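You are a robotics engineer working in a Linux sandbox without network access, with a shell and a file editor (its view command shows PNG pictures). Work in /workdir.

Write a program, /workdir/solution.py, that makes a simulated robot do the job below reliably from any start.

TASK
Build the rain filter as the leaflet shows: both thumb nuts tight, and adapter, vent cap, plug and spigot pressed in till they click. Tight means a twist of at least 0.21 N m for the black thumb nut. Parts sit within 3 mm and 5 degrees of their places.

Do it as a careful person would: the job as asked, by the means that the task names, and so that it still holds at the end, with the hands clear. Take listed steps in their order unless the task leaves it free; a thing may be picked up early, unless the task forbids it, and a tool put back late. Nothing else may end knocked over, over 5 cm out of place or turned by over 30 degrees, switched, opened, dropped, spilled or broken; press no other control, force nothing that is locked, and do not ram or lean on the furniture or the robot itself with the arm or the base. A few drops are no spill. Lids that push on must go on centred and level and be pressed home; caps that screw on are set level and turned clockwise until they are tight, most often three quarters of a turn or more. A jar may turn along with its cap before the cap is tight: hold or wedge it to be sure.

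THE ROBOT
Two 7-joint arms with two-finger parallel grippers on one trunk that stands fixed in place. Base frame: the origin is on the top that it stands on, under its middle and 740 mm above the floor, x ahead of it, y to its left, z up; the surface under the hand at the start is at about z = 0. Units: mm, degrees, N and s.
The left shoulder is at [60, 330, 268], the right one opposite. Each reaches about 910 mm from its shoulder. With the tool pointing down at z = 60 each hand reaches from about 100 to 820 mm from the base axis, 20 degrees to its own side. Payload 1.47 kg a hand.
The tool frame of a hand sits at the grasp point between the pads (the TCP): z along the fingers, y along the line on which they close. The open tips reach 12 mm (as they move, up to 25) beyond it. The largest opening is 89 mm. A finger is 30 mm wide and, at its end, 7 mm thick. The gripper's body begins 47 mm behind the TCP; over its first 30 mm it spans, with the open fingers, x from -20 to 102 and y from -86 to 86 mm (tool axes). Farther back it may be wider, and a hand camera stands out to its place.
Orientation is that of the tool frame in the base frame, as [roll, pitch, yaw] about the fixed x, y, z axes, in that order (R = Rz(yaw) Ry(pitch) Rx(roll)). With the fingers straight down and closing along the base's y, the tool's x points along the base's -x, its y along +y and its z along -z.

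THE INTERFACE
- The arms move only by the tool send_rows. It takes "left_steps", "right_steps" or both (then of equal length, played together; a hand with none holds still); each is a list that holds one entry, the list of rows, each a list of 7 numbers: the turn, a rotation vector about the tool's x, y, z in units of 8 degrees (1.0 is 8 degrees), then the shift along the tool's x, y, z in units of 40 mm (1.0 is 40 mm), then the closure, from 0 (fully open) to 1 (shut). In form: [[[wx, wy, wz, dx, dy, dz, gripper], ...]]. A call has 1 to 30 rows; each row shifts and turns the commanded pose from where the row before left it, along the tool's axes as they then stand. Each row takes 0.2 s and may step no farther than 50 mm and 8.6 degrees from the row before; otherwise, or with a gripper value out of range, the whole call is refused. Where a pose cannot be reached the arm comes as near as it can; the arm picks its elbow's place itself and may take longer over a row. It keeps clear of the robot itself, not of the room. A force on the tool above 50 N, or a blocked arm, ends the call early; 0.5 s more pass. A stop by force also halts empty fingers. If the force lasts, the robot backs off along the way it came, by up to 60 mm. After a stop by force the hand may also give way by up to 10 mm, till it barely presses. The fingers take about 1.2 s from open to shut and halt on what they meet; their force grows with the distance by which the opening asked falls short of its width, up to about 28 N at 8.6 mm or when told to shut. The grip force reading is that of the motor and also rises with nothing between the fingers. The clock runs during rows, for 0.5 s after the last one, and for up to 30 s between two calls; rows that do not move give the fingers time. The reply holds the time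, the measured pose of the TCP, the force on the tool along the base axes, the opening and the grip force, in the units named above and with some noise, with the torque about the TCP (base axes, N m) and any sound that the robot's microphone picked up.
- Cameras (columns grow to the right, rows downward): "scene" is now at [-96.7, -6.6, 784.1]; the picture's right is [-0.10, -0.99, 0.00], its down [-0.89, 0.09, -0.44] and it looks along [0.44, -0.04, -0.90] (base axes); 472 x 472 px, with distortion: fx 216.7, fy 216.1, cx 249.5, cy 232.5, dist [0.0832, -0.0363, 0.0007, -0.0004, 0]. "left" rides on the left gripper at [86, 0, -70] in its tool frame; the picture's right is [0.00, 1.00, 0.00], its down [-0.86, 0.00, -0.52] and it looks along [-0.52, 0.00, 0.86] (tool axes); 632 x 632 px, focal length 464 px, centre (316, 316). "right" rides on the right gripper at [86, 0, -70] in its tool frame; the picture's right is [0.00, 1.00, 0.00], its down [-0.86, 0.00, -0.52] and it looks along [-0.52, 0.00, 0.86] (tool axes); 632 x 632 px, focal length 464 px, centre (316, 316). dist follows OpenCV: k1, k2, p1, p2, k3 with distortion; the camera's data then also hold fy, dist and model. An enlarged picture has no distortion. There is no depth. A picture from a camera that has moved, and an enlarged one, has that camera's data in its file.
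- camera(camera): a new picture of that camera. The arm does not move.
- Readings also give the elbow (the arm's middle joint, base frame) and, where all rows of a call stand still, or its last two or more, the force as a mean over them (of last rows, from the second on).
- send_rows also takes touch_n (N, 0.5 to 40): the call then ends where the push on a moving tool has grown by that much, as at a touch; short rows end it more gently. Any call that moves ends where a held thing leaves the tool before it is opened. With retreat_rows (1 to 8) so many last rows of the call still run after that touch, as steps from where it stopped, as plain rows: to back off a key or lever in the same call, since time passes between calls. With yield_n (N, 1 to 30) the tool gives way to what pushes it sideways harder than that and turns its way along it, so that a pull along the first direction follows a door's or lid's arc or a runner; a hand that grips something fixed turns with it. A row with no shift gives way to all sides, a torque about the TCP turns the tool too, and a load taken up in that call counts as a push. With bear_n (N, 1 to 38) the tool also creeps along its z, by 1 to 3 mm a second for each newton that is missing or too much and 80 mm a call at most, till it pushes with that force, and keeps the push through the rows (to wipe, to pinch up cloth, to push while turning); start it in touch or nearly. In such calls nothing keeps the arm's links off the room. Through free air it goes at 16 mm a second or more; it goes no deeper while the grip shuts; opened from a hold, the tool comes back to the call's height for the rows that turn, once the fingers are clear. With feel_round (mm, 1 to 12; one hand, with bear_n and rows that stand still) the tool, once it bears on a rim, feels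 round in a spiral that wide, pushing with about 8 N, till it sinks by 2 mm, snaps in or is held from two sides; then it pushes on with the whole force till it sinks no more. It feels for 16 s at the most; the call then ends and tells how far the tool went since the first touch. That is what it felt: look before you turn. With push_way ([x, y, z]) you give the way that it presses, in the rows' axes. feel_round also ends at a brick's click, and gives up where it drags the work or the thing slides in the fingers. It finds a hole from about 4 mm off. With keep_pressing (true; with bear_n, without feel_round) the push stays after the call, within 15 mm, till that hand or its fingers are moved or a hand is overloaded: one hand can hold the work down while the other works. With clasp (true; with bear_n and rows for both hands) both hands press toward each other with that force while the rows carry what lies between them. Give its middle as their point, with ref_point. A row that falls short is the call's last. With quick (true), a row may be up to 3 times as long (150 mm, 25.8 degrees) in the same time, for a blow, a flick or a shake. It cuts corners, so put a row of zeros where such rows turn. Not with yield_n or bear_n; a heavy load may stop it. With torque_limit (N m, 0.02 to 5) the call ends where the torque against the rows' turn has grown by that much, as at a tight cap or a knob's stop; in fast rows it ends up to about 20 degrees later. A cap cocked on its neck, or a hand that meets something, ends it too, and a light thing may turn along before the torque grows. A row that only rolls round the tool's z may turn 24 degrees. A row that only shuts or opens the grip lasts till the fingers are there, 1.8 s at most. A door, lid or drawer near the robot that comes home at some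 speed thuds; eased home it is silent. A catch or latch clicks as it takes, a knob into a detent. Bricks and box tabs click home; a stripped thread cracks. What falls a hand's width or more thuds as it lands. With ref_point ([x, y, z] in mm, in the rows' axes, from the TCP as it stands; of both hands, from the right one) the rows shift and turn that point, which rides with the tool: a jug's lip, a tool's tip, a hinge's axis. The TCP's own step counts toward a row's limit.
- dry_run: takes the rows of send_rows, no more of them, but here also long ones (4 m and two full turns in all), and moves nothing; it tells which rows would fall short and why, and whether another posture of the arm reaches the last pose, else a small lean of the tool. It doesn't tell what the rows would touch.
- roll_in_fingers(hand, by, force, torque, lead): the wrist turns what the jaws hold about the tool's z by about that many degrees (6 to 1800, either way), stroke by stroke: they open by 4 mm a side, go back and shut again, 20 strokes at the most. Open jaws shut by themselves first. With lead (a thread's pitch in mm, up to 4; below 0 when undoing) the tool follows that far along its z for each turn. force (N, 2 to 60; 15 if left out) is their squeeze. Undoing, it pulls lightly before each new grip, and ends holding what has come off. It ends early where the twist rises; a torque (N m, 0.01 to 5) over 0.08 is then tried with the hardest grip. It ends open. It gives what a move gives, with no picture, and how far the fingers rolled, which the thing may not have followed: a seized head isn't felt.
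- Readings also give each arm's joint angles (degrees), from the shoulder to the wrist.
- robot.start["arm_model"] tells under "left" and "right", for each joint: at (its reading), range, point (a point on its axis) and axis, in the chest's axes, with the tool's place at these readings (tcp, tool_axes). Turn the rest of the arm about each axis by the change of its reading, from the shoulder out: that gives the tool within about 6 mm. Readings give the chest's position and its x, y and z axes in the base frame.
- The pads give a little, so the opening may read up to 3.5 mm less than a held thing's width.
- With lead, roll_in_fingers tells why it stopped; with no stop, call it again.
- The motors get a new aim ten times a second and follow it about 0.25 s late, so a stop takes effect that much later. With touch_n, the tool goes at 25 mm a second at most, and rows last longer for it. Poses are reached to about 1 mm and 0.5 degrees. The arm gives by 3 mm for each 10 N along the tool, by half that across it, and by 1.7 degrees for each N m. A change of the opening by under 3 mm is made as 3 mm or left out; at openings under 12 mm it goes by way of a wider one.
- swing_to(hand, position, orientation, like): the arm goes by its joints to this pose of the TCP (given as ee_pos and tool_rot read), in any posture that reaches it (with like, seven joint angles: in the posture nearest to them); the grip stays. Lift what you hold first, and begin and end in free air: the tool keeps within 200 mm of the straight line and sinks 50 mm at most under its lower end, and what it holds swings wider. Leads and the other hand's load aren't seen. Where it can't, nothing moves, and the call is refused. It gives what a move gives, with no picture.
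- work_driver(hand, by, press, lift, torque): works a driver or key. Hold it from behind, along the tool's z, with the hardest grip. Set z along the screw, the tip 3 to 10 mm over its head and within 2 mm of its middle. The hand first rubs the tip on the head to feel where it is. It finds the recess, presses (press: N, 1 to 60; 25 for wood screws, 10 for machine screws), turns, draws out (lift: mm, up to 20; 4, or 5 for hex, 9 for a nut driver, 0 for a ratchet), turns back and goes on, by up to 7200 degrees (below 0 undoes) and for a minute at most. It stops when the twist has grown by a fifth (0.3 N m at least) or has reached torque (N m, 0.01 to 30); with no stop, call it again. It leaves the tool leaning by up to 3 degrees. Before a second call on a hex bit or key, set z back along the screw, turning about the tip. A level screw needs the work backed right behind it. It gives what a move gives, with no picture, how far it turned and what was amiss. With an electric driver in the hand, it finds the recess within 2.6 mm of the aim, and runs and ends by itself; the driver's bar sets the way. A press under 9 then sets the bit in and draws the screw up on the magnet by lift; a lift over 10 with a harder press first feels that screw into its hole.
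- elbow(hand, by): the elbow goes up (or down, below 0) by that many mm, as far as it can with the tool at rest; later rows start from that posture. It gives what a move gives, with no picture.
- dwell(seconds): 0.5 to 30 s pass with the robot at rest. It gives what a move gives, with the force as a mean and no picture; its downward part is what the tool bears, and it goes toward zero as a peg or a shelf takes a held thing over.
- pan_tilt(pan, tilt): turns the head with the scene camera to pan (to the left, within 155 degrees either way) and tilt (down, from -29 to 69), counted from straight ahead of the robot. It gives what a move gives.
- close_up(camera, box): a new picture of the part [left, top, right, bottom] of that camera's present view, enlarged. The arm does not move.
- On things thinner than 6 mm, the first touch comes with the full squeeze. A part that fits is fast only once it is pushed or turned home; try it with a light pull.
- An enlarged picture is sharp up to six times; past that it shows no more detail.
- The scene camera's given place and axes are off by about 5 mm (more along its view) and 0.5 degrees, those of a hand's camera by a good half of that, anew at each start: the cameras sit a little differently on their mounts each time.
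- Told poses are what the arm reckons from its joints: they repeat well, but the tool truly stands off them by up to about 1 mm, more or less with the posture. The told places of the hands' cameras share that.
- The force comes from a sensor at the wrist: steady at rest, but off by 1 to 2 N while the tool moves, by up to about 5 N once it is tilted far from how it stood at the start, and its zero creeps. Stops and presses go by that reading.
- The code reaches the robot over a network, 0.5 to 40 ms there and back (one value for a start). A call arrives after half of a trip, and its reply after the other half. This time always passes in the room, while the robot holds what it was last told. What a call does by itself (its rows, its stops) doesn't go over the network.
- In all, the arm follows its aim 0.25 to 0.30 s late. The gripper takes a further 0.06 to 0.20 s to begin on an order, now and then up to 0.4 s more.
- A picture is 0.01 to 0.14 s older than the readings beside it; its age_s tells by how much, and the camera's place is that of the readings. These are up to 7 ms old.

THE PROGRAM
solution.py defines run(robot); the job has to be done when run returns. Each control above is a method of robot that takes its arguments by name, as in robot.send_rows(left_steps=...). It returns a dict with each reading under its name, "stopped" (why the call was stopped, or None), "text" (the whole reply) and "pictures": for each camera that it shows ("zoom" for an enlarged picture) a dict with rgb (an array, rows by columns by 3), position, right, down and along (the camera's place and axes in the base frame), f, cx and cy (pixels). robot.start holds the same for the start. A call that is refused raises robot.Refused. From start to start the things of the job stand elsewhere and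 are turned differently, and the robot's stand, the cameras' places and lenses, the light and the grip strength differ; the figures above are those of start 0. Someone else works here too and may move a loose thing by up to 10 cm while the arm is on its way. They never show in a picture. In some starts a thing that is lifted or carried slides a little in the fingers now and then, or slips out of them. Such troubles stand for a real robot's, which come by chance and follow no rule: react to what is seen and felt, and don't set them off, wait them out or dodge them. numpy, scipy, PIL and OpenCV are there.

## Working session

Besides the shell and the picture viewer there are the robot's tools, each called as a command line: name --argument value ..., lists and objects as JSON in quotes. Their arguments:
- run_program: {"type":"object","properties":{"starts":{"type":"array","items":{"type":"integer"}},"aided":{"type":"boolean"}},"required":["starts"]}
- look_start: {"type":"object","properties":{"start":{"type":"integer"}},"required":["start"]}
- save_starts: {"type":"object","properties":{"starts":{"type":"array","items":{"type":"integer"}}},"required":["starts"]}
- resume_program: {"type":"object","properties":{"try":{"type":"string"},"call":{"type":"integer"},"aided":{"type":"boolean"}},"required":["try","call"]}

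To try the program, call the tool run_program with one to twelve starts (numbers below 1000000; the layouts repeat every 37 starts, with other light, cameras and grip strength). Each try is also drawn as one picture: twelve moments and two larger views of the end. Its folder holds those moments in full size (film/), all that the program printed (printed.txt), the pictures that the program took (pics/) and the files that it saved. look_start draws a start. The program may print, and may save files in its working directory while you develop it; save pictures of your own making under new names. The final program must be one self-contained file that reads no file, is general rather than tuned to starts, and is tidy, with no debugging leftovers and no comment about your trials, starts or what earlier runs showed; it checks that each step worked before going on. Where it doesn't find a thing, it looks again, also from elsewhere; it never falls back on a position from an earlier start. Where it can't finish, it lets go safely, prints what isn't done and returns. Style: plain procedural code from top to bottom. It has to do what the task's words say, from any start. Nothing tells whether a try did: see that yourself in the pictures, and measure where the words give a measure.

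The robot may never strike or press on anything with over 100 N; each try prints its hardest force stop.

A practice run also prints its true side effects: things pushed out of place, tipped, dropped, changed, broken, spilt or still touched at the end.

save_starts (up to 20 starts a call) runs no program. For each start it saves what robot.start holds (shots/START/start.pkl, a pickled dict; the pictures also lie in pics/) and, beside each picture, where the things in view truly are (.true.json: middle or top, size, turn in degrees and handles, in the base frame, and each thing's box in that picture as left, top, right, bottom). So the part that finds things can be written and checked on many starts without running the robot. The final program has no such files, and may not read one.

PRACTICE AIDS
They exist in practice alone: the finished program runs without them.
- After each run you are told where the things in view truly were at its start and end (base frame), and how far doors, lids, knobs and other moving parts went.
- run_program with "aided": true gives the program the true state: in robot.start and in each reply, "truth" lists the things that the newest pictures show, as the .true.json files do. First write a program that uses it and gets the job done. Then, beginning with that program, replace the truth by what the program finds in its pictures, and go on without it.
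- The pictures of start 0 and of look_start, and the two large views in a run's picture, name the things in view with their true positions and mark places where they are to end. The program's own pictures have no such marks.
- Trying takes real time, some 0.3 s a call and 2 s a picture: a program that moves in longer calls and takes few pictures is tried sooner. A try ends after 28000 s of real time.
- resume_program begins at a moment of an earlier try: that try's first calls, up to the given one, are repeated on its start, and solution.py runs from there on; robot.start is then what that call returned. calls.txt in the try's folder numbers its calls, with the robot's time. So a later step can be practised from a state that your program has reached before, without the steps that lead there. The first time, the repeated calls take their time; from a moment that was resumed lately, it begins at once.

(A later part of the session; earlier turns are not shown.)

```bash
cd /workdir; cat dev/calib0.py; cat dev/geo.py; cat dev/mont.py; cat shots/0/pics/000_scene.true.json | head -80
```

```text
# bundle adjustment of camera mount and fixture dimensions on start 0
import sys; sys.path[:0]=['dev','src']
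from a_geometry import *
import geo, pickle
from PIL import Image
def loadpic(f):
    c=geo.load(f); c['T']=frame(c['position'],np.c_[c['right'],c['down'],c['along']])
    im=np.log(c['rgb'].astype(np.float32)+20); c['img']=cv2.GaussianBlur(im,(0,0),0.8); return c
def pj(c,P,D=np.eye(4)):
    Q=carry(inverse(c['T']@D),P); return Q[:,:2]/Q[:,2:]*c['f']+[c['cx'],c['cy']]
def find(c,q,n,reach):
    s=np.arange(-reach-1,reach+1.01,0.5)
    xy=(q[:,None]+n[:,None]*s[None,:,None]-0.5).astype(np.float32)
    t=np.c_[-n[:,1],n[:,0]].astype(np.float32)
    pr=sum(cv2.remap(c['img'],xy[...,0]+k*t[:,:1],xy[...,1]+k*t[:,1:],cv2.INTER_LINEAR) for k in(-1.5,0,1.5))/3
    g=np.linalg.norm(pr[:,2:]-pr[:,:-2],axis=2); s=s[1:-1]
    pk=(g[:,1:-1]>=g[:,2:])&(g[:,1:-1]>g[:,:-2])
    w=g[:,1:-1]*pk*np.exp(-0.5*(s[1:-1]/reach)**2)
    i=w.argmax(1)+1; r=np.arange(len(q)); a,b,d=g[r,i-1],g[r,i],g[r,i+1]
    off=s[i]+0.25*(a-d)/np.minimum(a-2*b+d,-1e-9)
    return off,w.max(1)
D0=dict(hx=49,hy=114,top=92,wall=4,by=72,br=29.5,bw=2.5,bz=26,fy=-82,fr=22.5,fw=2.2,fz=42,floor=16,lz=53,lx=49,ly=114,holey=137,holer=5,cy=72,cr=28,cw=3,cz=69,ny=-82,nr=8,nz=63,X=260,
 sy=137,sr=4,sz=108,py=149,pz=92,px=14,dz=44,dy=72,ez=60,ey=-82,pr=12,pb=8,pl=11)
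def model(d):
    H=[prism(d['hx'],d['hy'],0,d['top'],wall=d['wall'],edges='top'),
       rod(d['br'],0,d['bz'],d['br']-d['bw'],at=shift(0,d['by']),edges='top'),rod(d['fr'],0,d['fz'],d['fr']-d['fw'],at=shift(0,d['fy']),edges='top'),
       prism(d['hx']-d['wall'],d['hy']-d['wall'],0,d['floor'],edges='top')]
    for s in(-1,1):
        H+=[rod(d['sr'],d['pz'],d['sz'],at=shift(0,s*d['sy'])),block((-d['px'],d['px']),(s*d['hy'],s*d['py']),(0,d['pz']),edges='top')]
    for y,z in((d['dy'],d['dz']),(d['ey'],d['ez'])):
        H+=[rod(d['pr'],-1,d['pl'],d['pb'],at=shift(-d['hx'],y,z)@turn(y=-90))]
    L=[prism(d['lx'],d['ly'],50,d['lz'],edges='top'),rod(d['cr'],51,d['cz'],d['cr']-d['cw'],at=shift(0,d['cy']),edges='top'),rod(d['nr'],51,d['nz'],at=shift(0,d['ny']),edges='top')]
    for s in(-1,1): L+=[rod(d['holer'],50,d['lz'],at=shift(0,s*d['holey']),edges='top')]
    return placed(H,shift(d['X'],-60))+placed(L,shift(390,-60))
def overlay(c,shape,D,step=3,k=1):
    eye=(c['T']@D)[:3,3]; P,t=outline(shape,eye,step); P=P[in_sight(P,eye,shape)]
    im=cv2.resize((255*(c['rgb']/255.)**0.7).astype(np.uint8),None,fx=k,fy=k,interpolation=cv2.INTER_CUBIC)
    for u,v in pj(c,P,D)*k-0.5:
        if abs(u)<5000 and abs(v)<5000: cv2.circle(im,(int(round(u)),int(round(v))),1 if k>1 else 0,(255,0,0),-1)
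    return im
def adjust(pics,model,d,keys,cal,free_cal=True,reaches=(10,7,5,3,2,2),step=3):
    x=np.r_[cal,[d[k] for k in keys]].astype(float); x0=x.copy()
    for reach in reaches:
        dd=dict(d,**dict(zip(keys,x[6:]))); D=nudged(np.eye(4),x[:6]); sh=model(dd); J=[];Rr=[]
        for c in pics:
            eye=(c['T']@D)[:3,3]; P,t=outline(sh,eye,step); q=pj(c,P,D)
            ok=in_sight(P,eye,sh)&(q>4).all(1)&(q<np.array(c['rgb'].shape[1::-1])-4).all(1)&(carry(inverse(c['T']),P)[:,2]>10)
            if ok.sum()<3: continue
            tt=unit(pj(c,P+t*0.1,D)-q); n=np.c_[-tt[:,1],tt[:,0]]
            off,w=find(c,q[ok],n[ok],reach*max(1,c['f']/900)); cols=[]
            for i in range(len(x)):
                y=x.copy(); y[i]+=1e-3; P2=P
                if i>=6:
                    P2=outline(model(dict(d,**dict(zip(keys,y[6:])))),eye,step)[0]
                    if len(P2)!=len(P):
                        y[i]-=2e-3; P2=outline(model(dict(d,**dict(zip(keys,y[6:])))),eye,step)[0]
                        if len(P2)!=len(P): P2=P
                cols.append(((pj(c,P2,nudged(np.eye(4),y[:6]))-q)*n).sum(1)[ok]/(y[i]-x[i]))
            g=w>0.02; J.append(np.array(cols).T[g]); Rr.append(off[g])
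        J=np.vstack(J);Rr=np.concatenate(Rr); dx=np.zeros(len(x))
        pri=np.r_[np.full(6,0.1 if free_cal else 1e4),np.full(len(keys),0.3)]
        for it in range(15):
            e=Rr-J@dx; w=1/(1+(e/max(0.6,reach/4))**2)
            dx=np.linalg.solve((J.T*w)@J+np.diag(pri**2),(J.T*w)@Rr-pri**2*(x-x0))
        x+=dx; print(reach,len(Rr),'med',np.median(np.abs(Rr-J@dx)).round(2),x[:6].round(2))
    return dict(d,**dict(zip(keys,x[6:]))),x[:6]
if __name__=='__main__':
    fs=[f'runs/004_start0/pics/{n}' for n in '005_right 006_zoom 010_right 011_zoom 017_right 018_zoom 024_right 025_zoom 030_right 031_zoom 034_right 035_zoom'.split()]+['runs/005_start0/pics/034_right','runs/006_start0/pics/008_right','runs/006_start0/pics/005_right']
    pics=[loadpic(f) for f in fs]
    d,cal=adjust(pics,model,D0,['top','X'],np.zeros(6))
    d,cal=adjust(pics,model,d,list(D0),cal,reaches=(5,3,2,2))
    print({k:round(float(v),2) for k,v in d.items()}); pickle.dump((d,cal),open('dev/cal0.pkl','wb'))
    D=nudged(np.eye(4),cal)
    Image.fromarray(np.vstack([np.hstack([overlay(pics[i],model(d),D,1.5) for i in r]) for r in((1,3,7),(11,12,13))])).save('v/a.png')
import json,numpy as np,cv2
from PIL import Image
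def load(f):
    f=f.replace('.png','').replace('.json','')
    j=json.load(open(f+'.json')); j={k:(np.array(v,float) if isinstance(v,list) else v) for k,v in j.items()}
    j['rgb']=np.array(Image.open(f+'.png').convert('RGB')); return j
def ray(c,u,v):
    d=c['along']+c['right']*(u-c['cx'])/c['f']+c['down']*(v-c['cy'])/c.get('fy',c['f']); return d/np.linalg.norm(d)
def proj(c,P):
    Q=np.asarray(P,float)-c['position']; z=Q@c['along']
    return np.stack([c['cx']+c['f']*(Q@c['right'])/z,c['cy']+c.get('fy',c['f'])*(Q@c['down'])/z],-1)
def onplane(c,u,v,val,ax=2):
    d=ray(c,u,v); return c['position']+d*(val-c['position'][ax])/d[ax]
def tri(obs):
    A=np.zeros((3,3));b=np.zeros(3)
    for c,u,v in obs:
        d=ray(c,u,v);M=np.eye(3)-np.outer(d,d);A+=M;b+=M@c['position']
    P=np.linalg.solve(A,b)
    return np.round(P,1),[np.round(proj(c,P)-[u,v],1).tolist() for c,u,v in obs]
def rect(c,O,U,V,ur,vr,k=4,grid=10,gam=0.6):
    """picture of the plane O+u*U+v*V, u to the right, v downward"""
    us=np.arange(ur[0],ur[1],1/k);vs=np.arange(vr[0],vr[1],1/k)
    P=np.asarray(O,float)+us[None,:,None]*np.asarray(U,float)+vs[:,None,None]*np.asarray(V,float)
    q=proj(c,P).astype(np.float32)-0.5
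    im=cv2.remap(c['rgb'],q[...,0],q[...,1],cv2.INTER_CUBIC)
    im=(255*(im/255.)**gam).astype(np.uint8)
    ov=im.copy()
    for u in range(int(np.ceil(ur[0]/grid))*grid,int(ur[1]),grid):
        x=int(round((u-ur[0])*k));cv2.line(ov,(x,0),(x,im.shape[0]),(255,255,0) if u%(5*grid)==0 else (0,255,255),1)
    for v in range(int(np.ceil(vr[0]/grid))*grid,int(vr[1]),grid):
        y=int(round((v-vr[0])*k));cv2.line(ov,(0,y),(im.shape[1],y),(255,255,0) if v%(5*grid)==0 else (0,255,255),1)
    im=cv2.addWeighted(im,0.7,ov,0.3,0)
    for u in range(int(np.ceil(ur[0]/grid/2))*grid*2,int(ur[1]),grid*2): cv2.putText(im,str(u),(int((u-ur[0])*k)-8,12),0,0.4,(255,0,0),1)
    for v in range(int(np.ceil(vr[0]/grid/2))*grid*2,int(vr[1]),grid*2): cv2.putText(im,str(v),(0,int((v-vr[0])*k)+4),0,0.4,(255,0,0),1)
    return im
import sys
from PIL import Image, ImageDraw
out=sys.argv[1]; cols=int(sys.argv[2]); fs=sys.argv[3:]
import os
sz=int(os.environ.get('SZ',632))
W=Image.new('RGB',(cols*sz,((len(fs)+cols-1)//cols)*sz))
for i,f in enumerate(fs):
    im=Image.open(f).convert('RGB'); k=sz/max(im.size); im=im.resize((int(im.size[0]*k),int(im.size[1]*k)),Image.LANCZOS)
    g=float(os.environ.get('GAM',1))
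    if g!=1: im=im.point(lambda v:int(255*(v/255)**g))
    ImageDraw.Draw(im).text((4,4),f[-28:],fill=(255,255,0))
    W.paste(im,((i%cols)*sz,(i//cols)*sz))
W.save(out)
{"time_s": 0.0, "things": [{"name": "weir plate", "centre": [365.0, 200.0, 44.0], "size": [6.0, 88.0, 72.0], "yaw": -90.0, "tilt": 0, "foot_top_z": [8.0, 80.0], "box": [180, 199, 186, 225]}, {"name": "coarse screen", "centre": [365.0, 158.0, 44.0], "size": [6.0, 88.0, 72.0], "yaw": -90.0, "tilt": 0, "foot_top_z": [8.0, 80.0], "box": [191, 198, 197, 224]}, {"name": "fine screen", "centre": [365.0, 242.0, 44.0], "size": [6.0, 88.0, 72.0], "yaw": -90.0, "tilt": 0, "foot_top_z": [8.0, 80.0], "box": [167, 200, 176, 226]}, {"name": "leaf basket", "centre": [116.0, -92.0, 36.0], "size": [56.0, 56.0, 72.0], "yaw": 15.0, "tilt": 0, "foot_top_z": [0.0, 72.0], "box": [258, 257, 275, 277]}, {"name": "float ball", "centre": [392.0, -268.0, 26.0], "size": [36.0, 36.0, 36.0], "yaw": -138.0, "tilt": 0, "foot_top_z": [8.0, 44.0], "box": [294, 196, 303, 205]}, {"name": "filter lid", "centre": [390.0, -60.0, 64.0], "size": [304.0, 98.0, 27.0], "yaw": -90.0, "tilt": 0, "foot_top_z": [50.0, 77.0], "box": [211, 189, 287, 215]}, {"name": "black thumb nut", "centre": [510.0, -347.0, 8.0], "size": [30.0, 30.0, 16.0], "yaw": 134.0, "tilt": 0, "foot_top_z": [0.0, 16.0], "box": [306, 175, 313, 182]}, {"name": "black thumb nut", "centre": [190.0, -85.0, 8.0], "size": [30.0, 30.0, 16.0], "yaw": -107.0, "tilt": 0, "foot_top_z": [0.0, 16.0], "box": [257, 247, 265, 255]}, {"name": "downspout adapter", "centre": [127.0, 223.0, 22.0], "size": [58.0, 81.0, 43.0], "yaw": -59.0, "tilt": 0, "foot_top_z": [0.0, 43.0], "box": [163, 261, 189, 288]}, {"name": "vent cap", "centre": [45.0, -172.0, 10.0], "size": [24.0, 24.0, 19.0], "yaw": -71.0, "tilt":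 0, "foot_top_z": [0.0, 19.0], "box": [287, 283, 294, 290]}, {"name": "drain plug", "centre": [242.0, -292.0, 25.0], "size": [26.0, 26.0, 35.0], "yaw": -90.0, "tilt": 90, "foot_top_z": [12.0, 39.0], "box": [308, 227, 317, 237]}, {"name": "hose spigot", "centre": [307.0, -318.0, 21.0], "size": [26.0, 26.0, 54.0], "yaw": -68.0, "tilt": 90, "foot_top_z": [8.0, 34.0], "box": [309, 212, 319, 223]}, {"name": "filter leaflet", "centre": [607.0, -22.0, 133.0], "size": [420.0, 193.0, 265.0], "yaw": -81.0, "tilt": 0, "foot_top_z": [0.0, 265.0], "box": [169, 96, 285, 195]}, {"name": "cracked roller", "centre": [245.0, -550.0, 20.0], "size": [56.0, 56.0, 40.0], "yaw": -90.0, "tilt": 0, "foot_top_z": [0.0, 40.0], "box": [367, 219, 385, 231]}]}
```

View /workdir/v/leaflet.png

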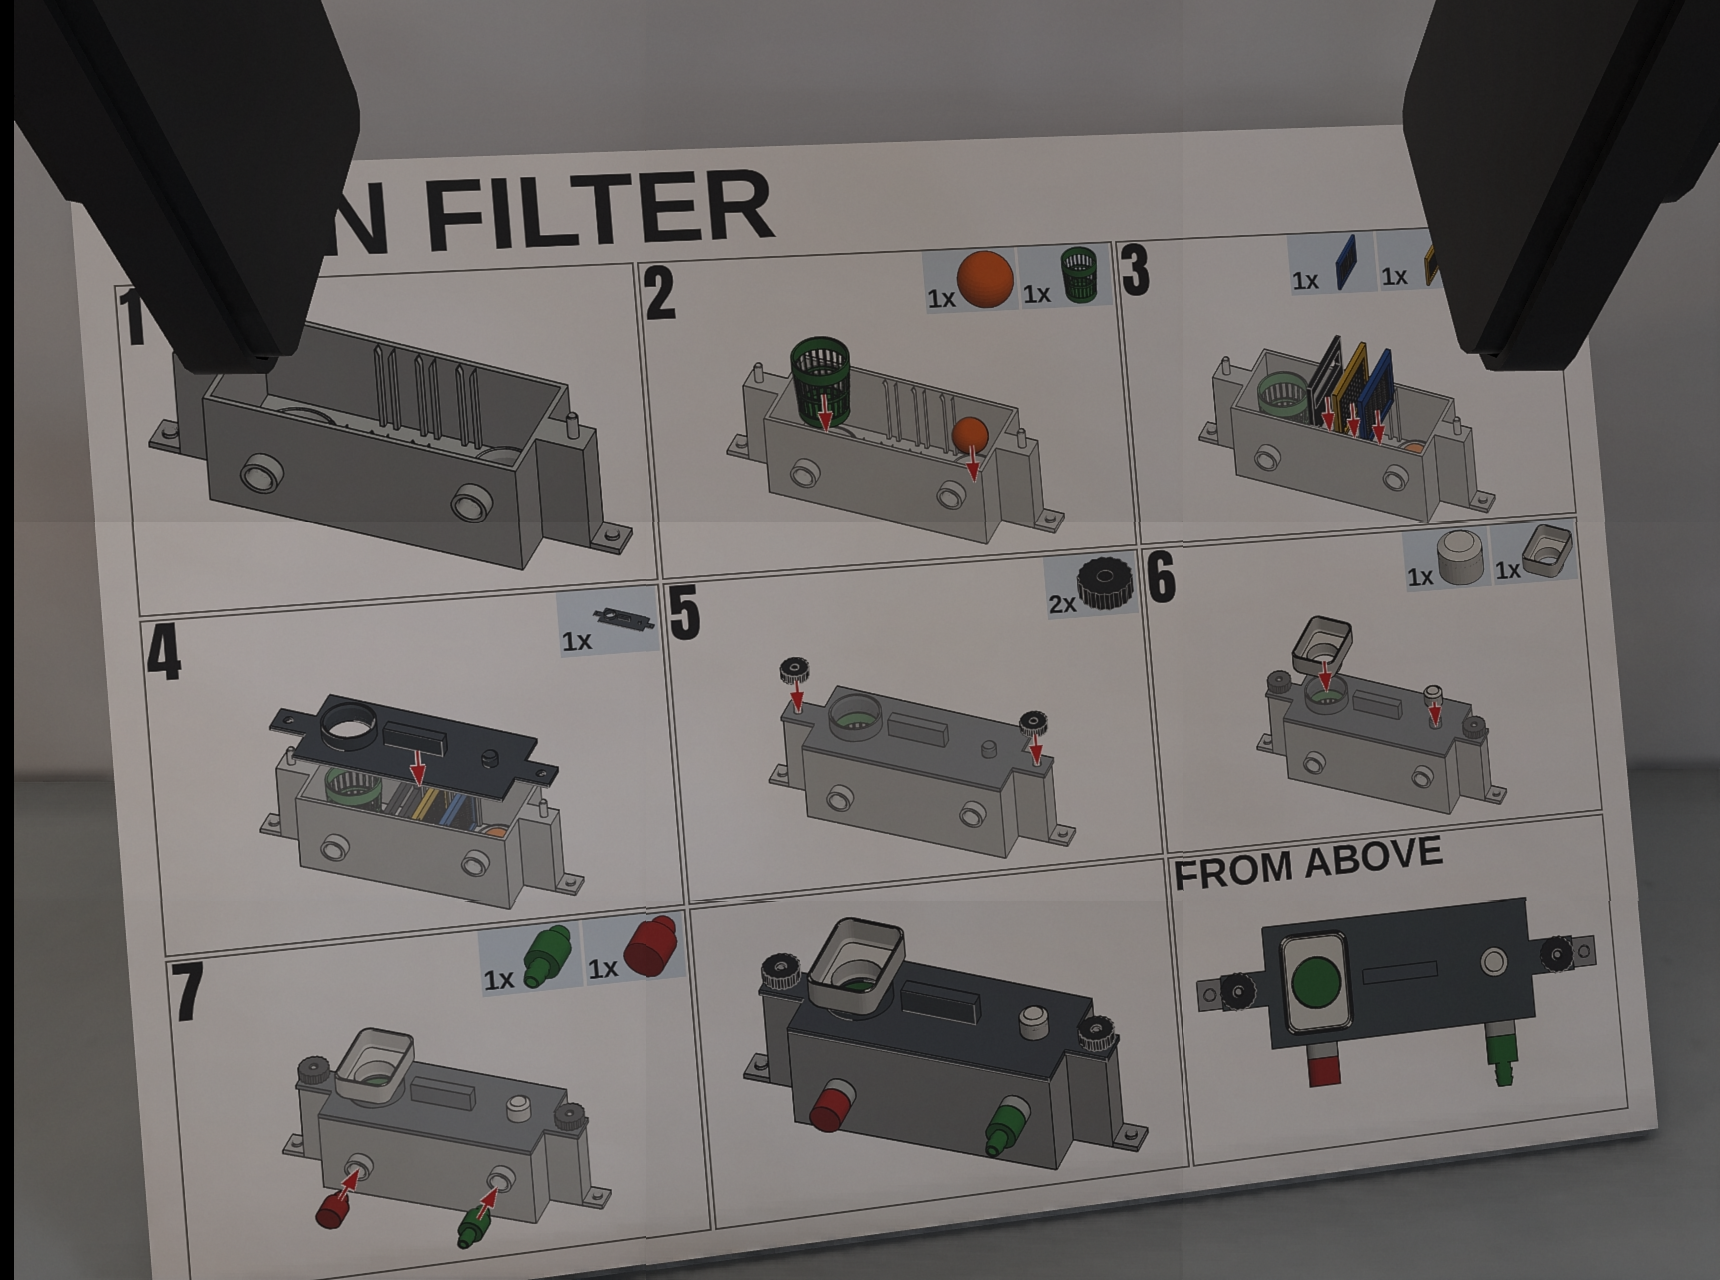

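```bash
cd /workdir; ls runs/004_start0 runs/004_start0/pics | head -80; ls runs/005_start0/pics runs/006_start0/pics; GAM=0.7 SZ=632 python3 dev/mont.py v/a.png 3 runs/004_start0/pics/005_right.png runs/004_start0/pics/010_right.png runs/004_start0/pics/017_right.png runs/004_start0/pics/024_right.png runs/004_start0/pics/030_right.png runs/004_start0/pics/034_right.png
```

```text
runs/004_start0:
calls.txt
film
film.png
pics
printed.txt
solution.py

runs/004_start0/pics:
000_left.json
000_left.png
000_right.json
000_right.png
000_scene.json
000_scene.png
005_right.json
005_right.png
006_zoom.json
006_zoom.png
010_right.json
010_right.png
011_zoom.json
011_zoom.png
017_right.json
017_right.png
018_zoom.json
018_zoom.png
024_right.json
024_right.png
025_zoom.json
025_zoom.png
030_right.json
030_right.png
031_zoom.json
031_zoom.png
034_right.json
034_right.png
035_zoom.json
035_zoom.png
040_right.json
040_right.png
041_zoom.json
041_zoom.png
047_right.json
047_right.png
048_zoom.json
048_zoom.png
054_right.json
054_right.png
055_zoom.json
055_zoom.png
061_right.json
061_right.png
062_zoom.json
062_zoom.png
068_right.json
068_right.png
069_zoom.json
069_zoom.png
075_left.json
075_left.png
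076_zoom.json
076_zoom.png
082_left.json
082_left.png
083_zoom.json
083_zoom.png
089_left.json
089_left.png
090_zoom.json
090_zoom.png
096_left.json
096_left.png
097_zoom.json
097_zoom.png
103_left.json
103_left.png
104_zoom.json
104_zoom.png
110_left.json
runs/005_start0/pics:
000_left.json
000_left.png
000_right.json
000_right.png
000_scene.json
000_scene.png
033_zoom.json
033_zoom.png
034_right.json
034_right.png
038_zoom.json
038_zoom.png
039_right.json
039_right.png
042_zoom.json
042_zoom.png
043_right.json
043_right.png
047_zoom.json
047_zoom.png
048_right.json
048_right.png
051_zoom.json
051_zoom.png
052_right.json
052_right.png
056_zoom.json
056_zoom.png
057_right.json
057_right.png
060_zoom.json
060_zoom.png
061_right.json
061_right.png
065_zoom.json
065_zoom.png
066_right.json
066_right.png

runs/006_start0/pics:
000_left.json
000_left.png
000_right.json
000_right.png
000_scene.json
000_scene.png
005_right.json
005_right.png
008_right.json
008_right.png
012_right.json
012_right.png
016_scene.json
016_scene.png
017_zoom.json
017_zoom.png
020_left.json
020_left.png
024_left.json
024_left.png
028_left.json
028_left.png
```

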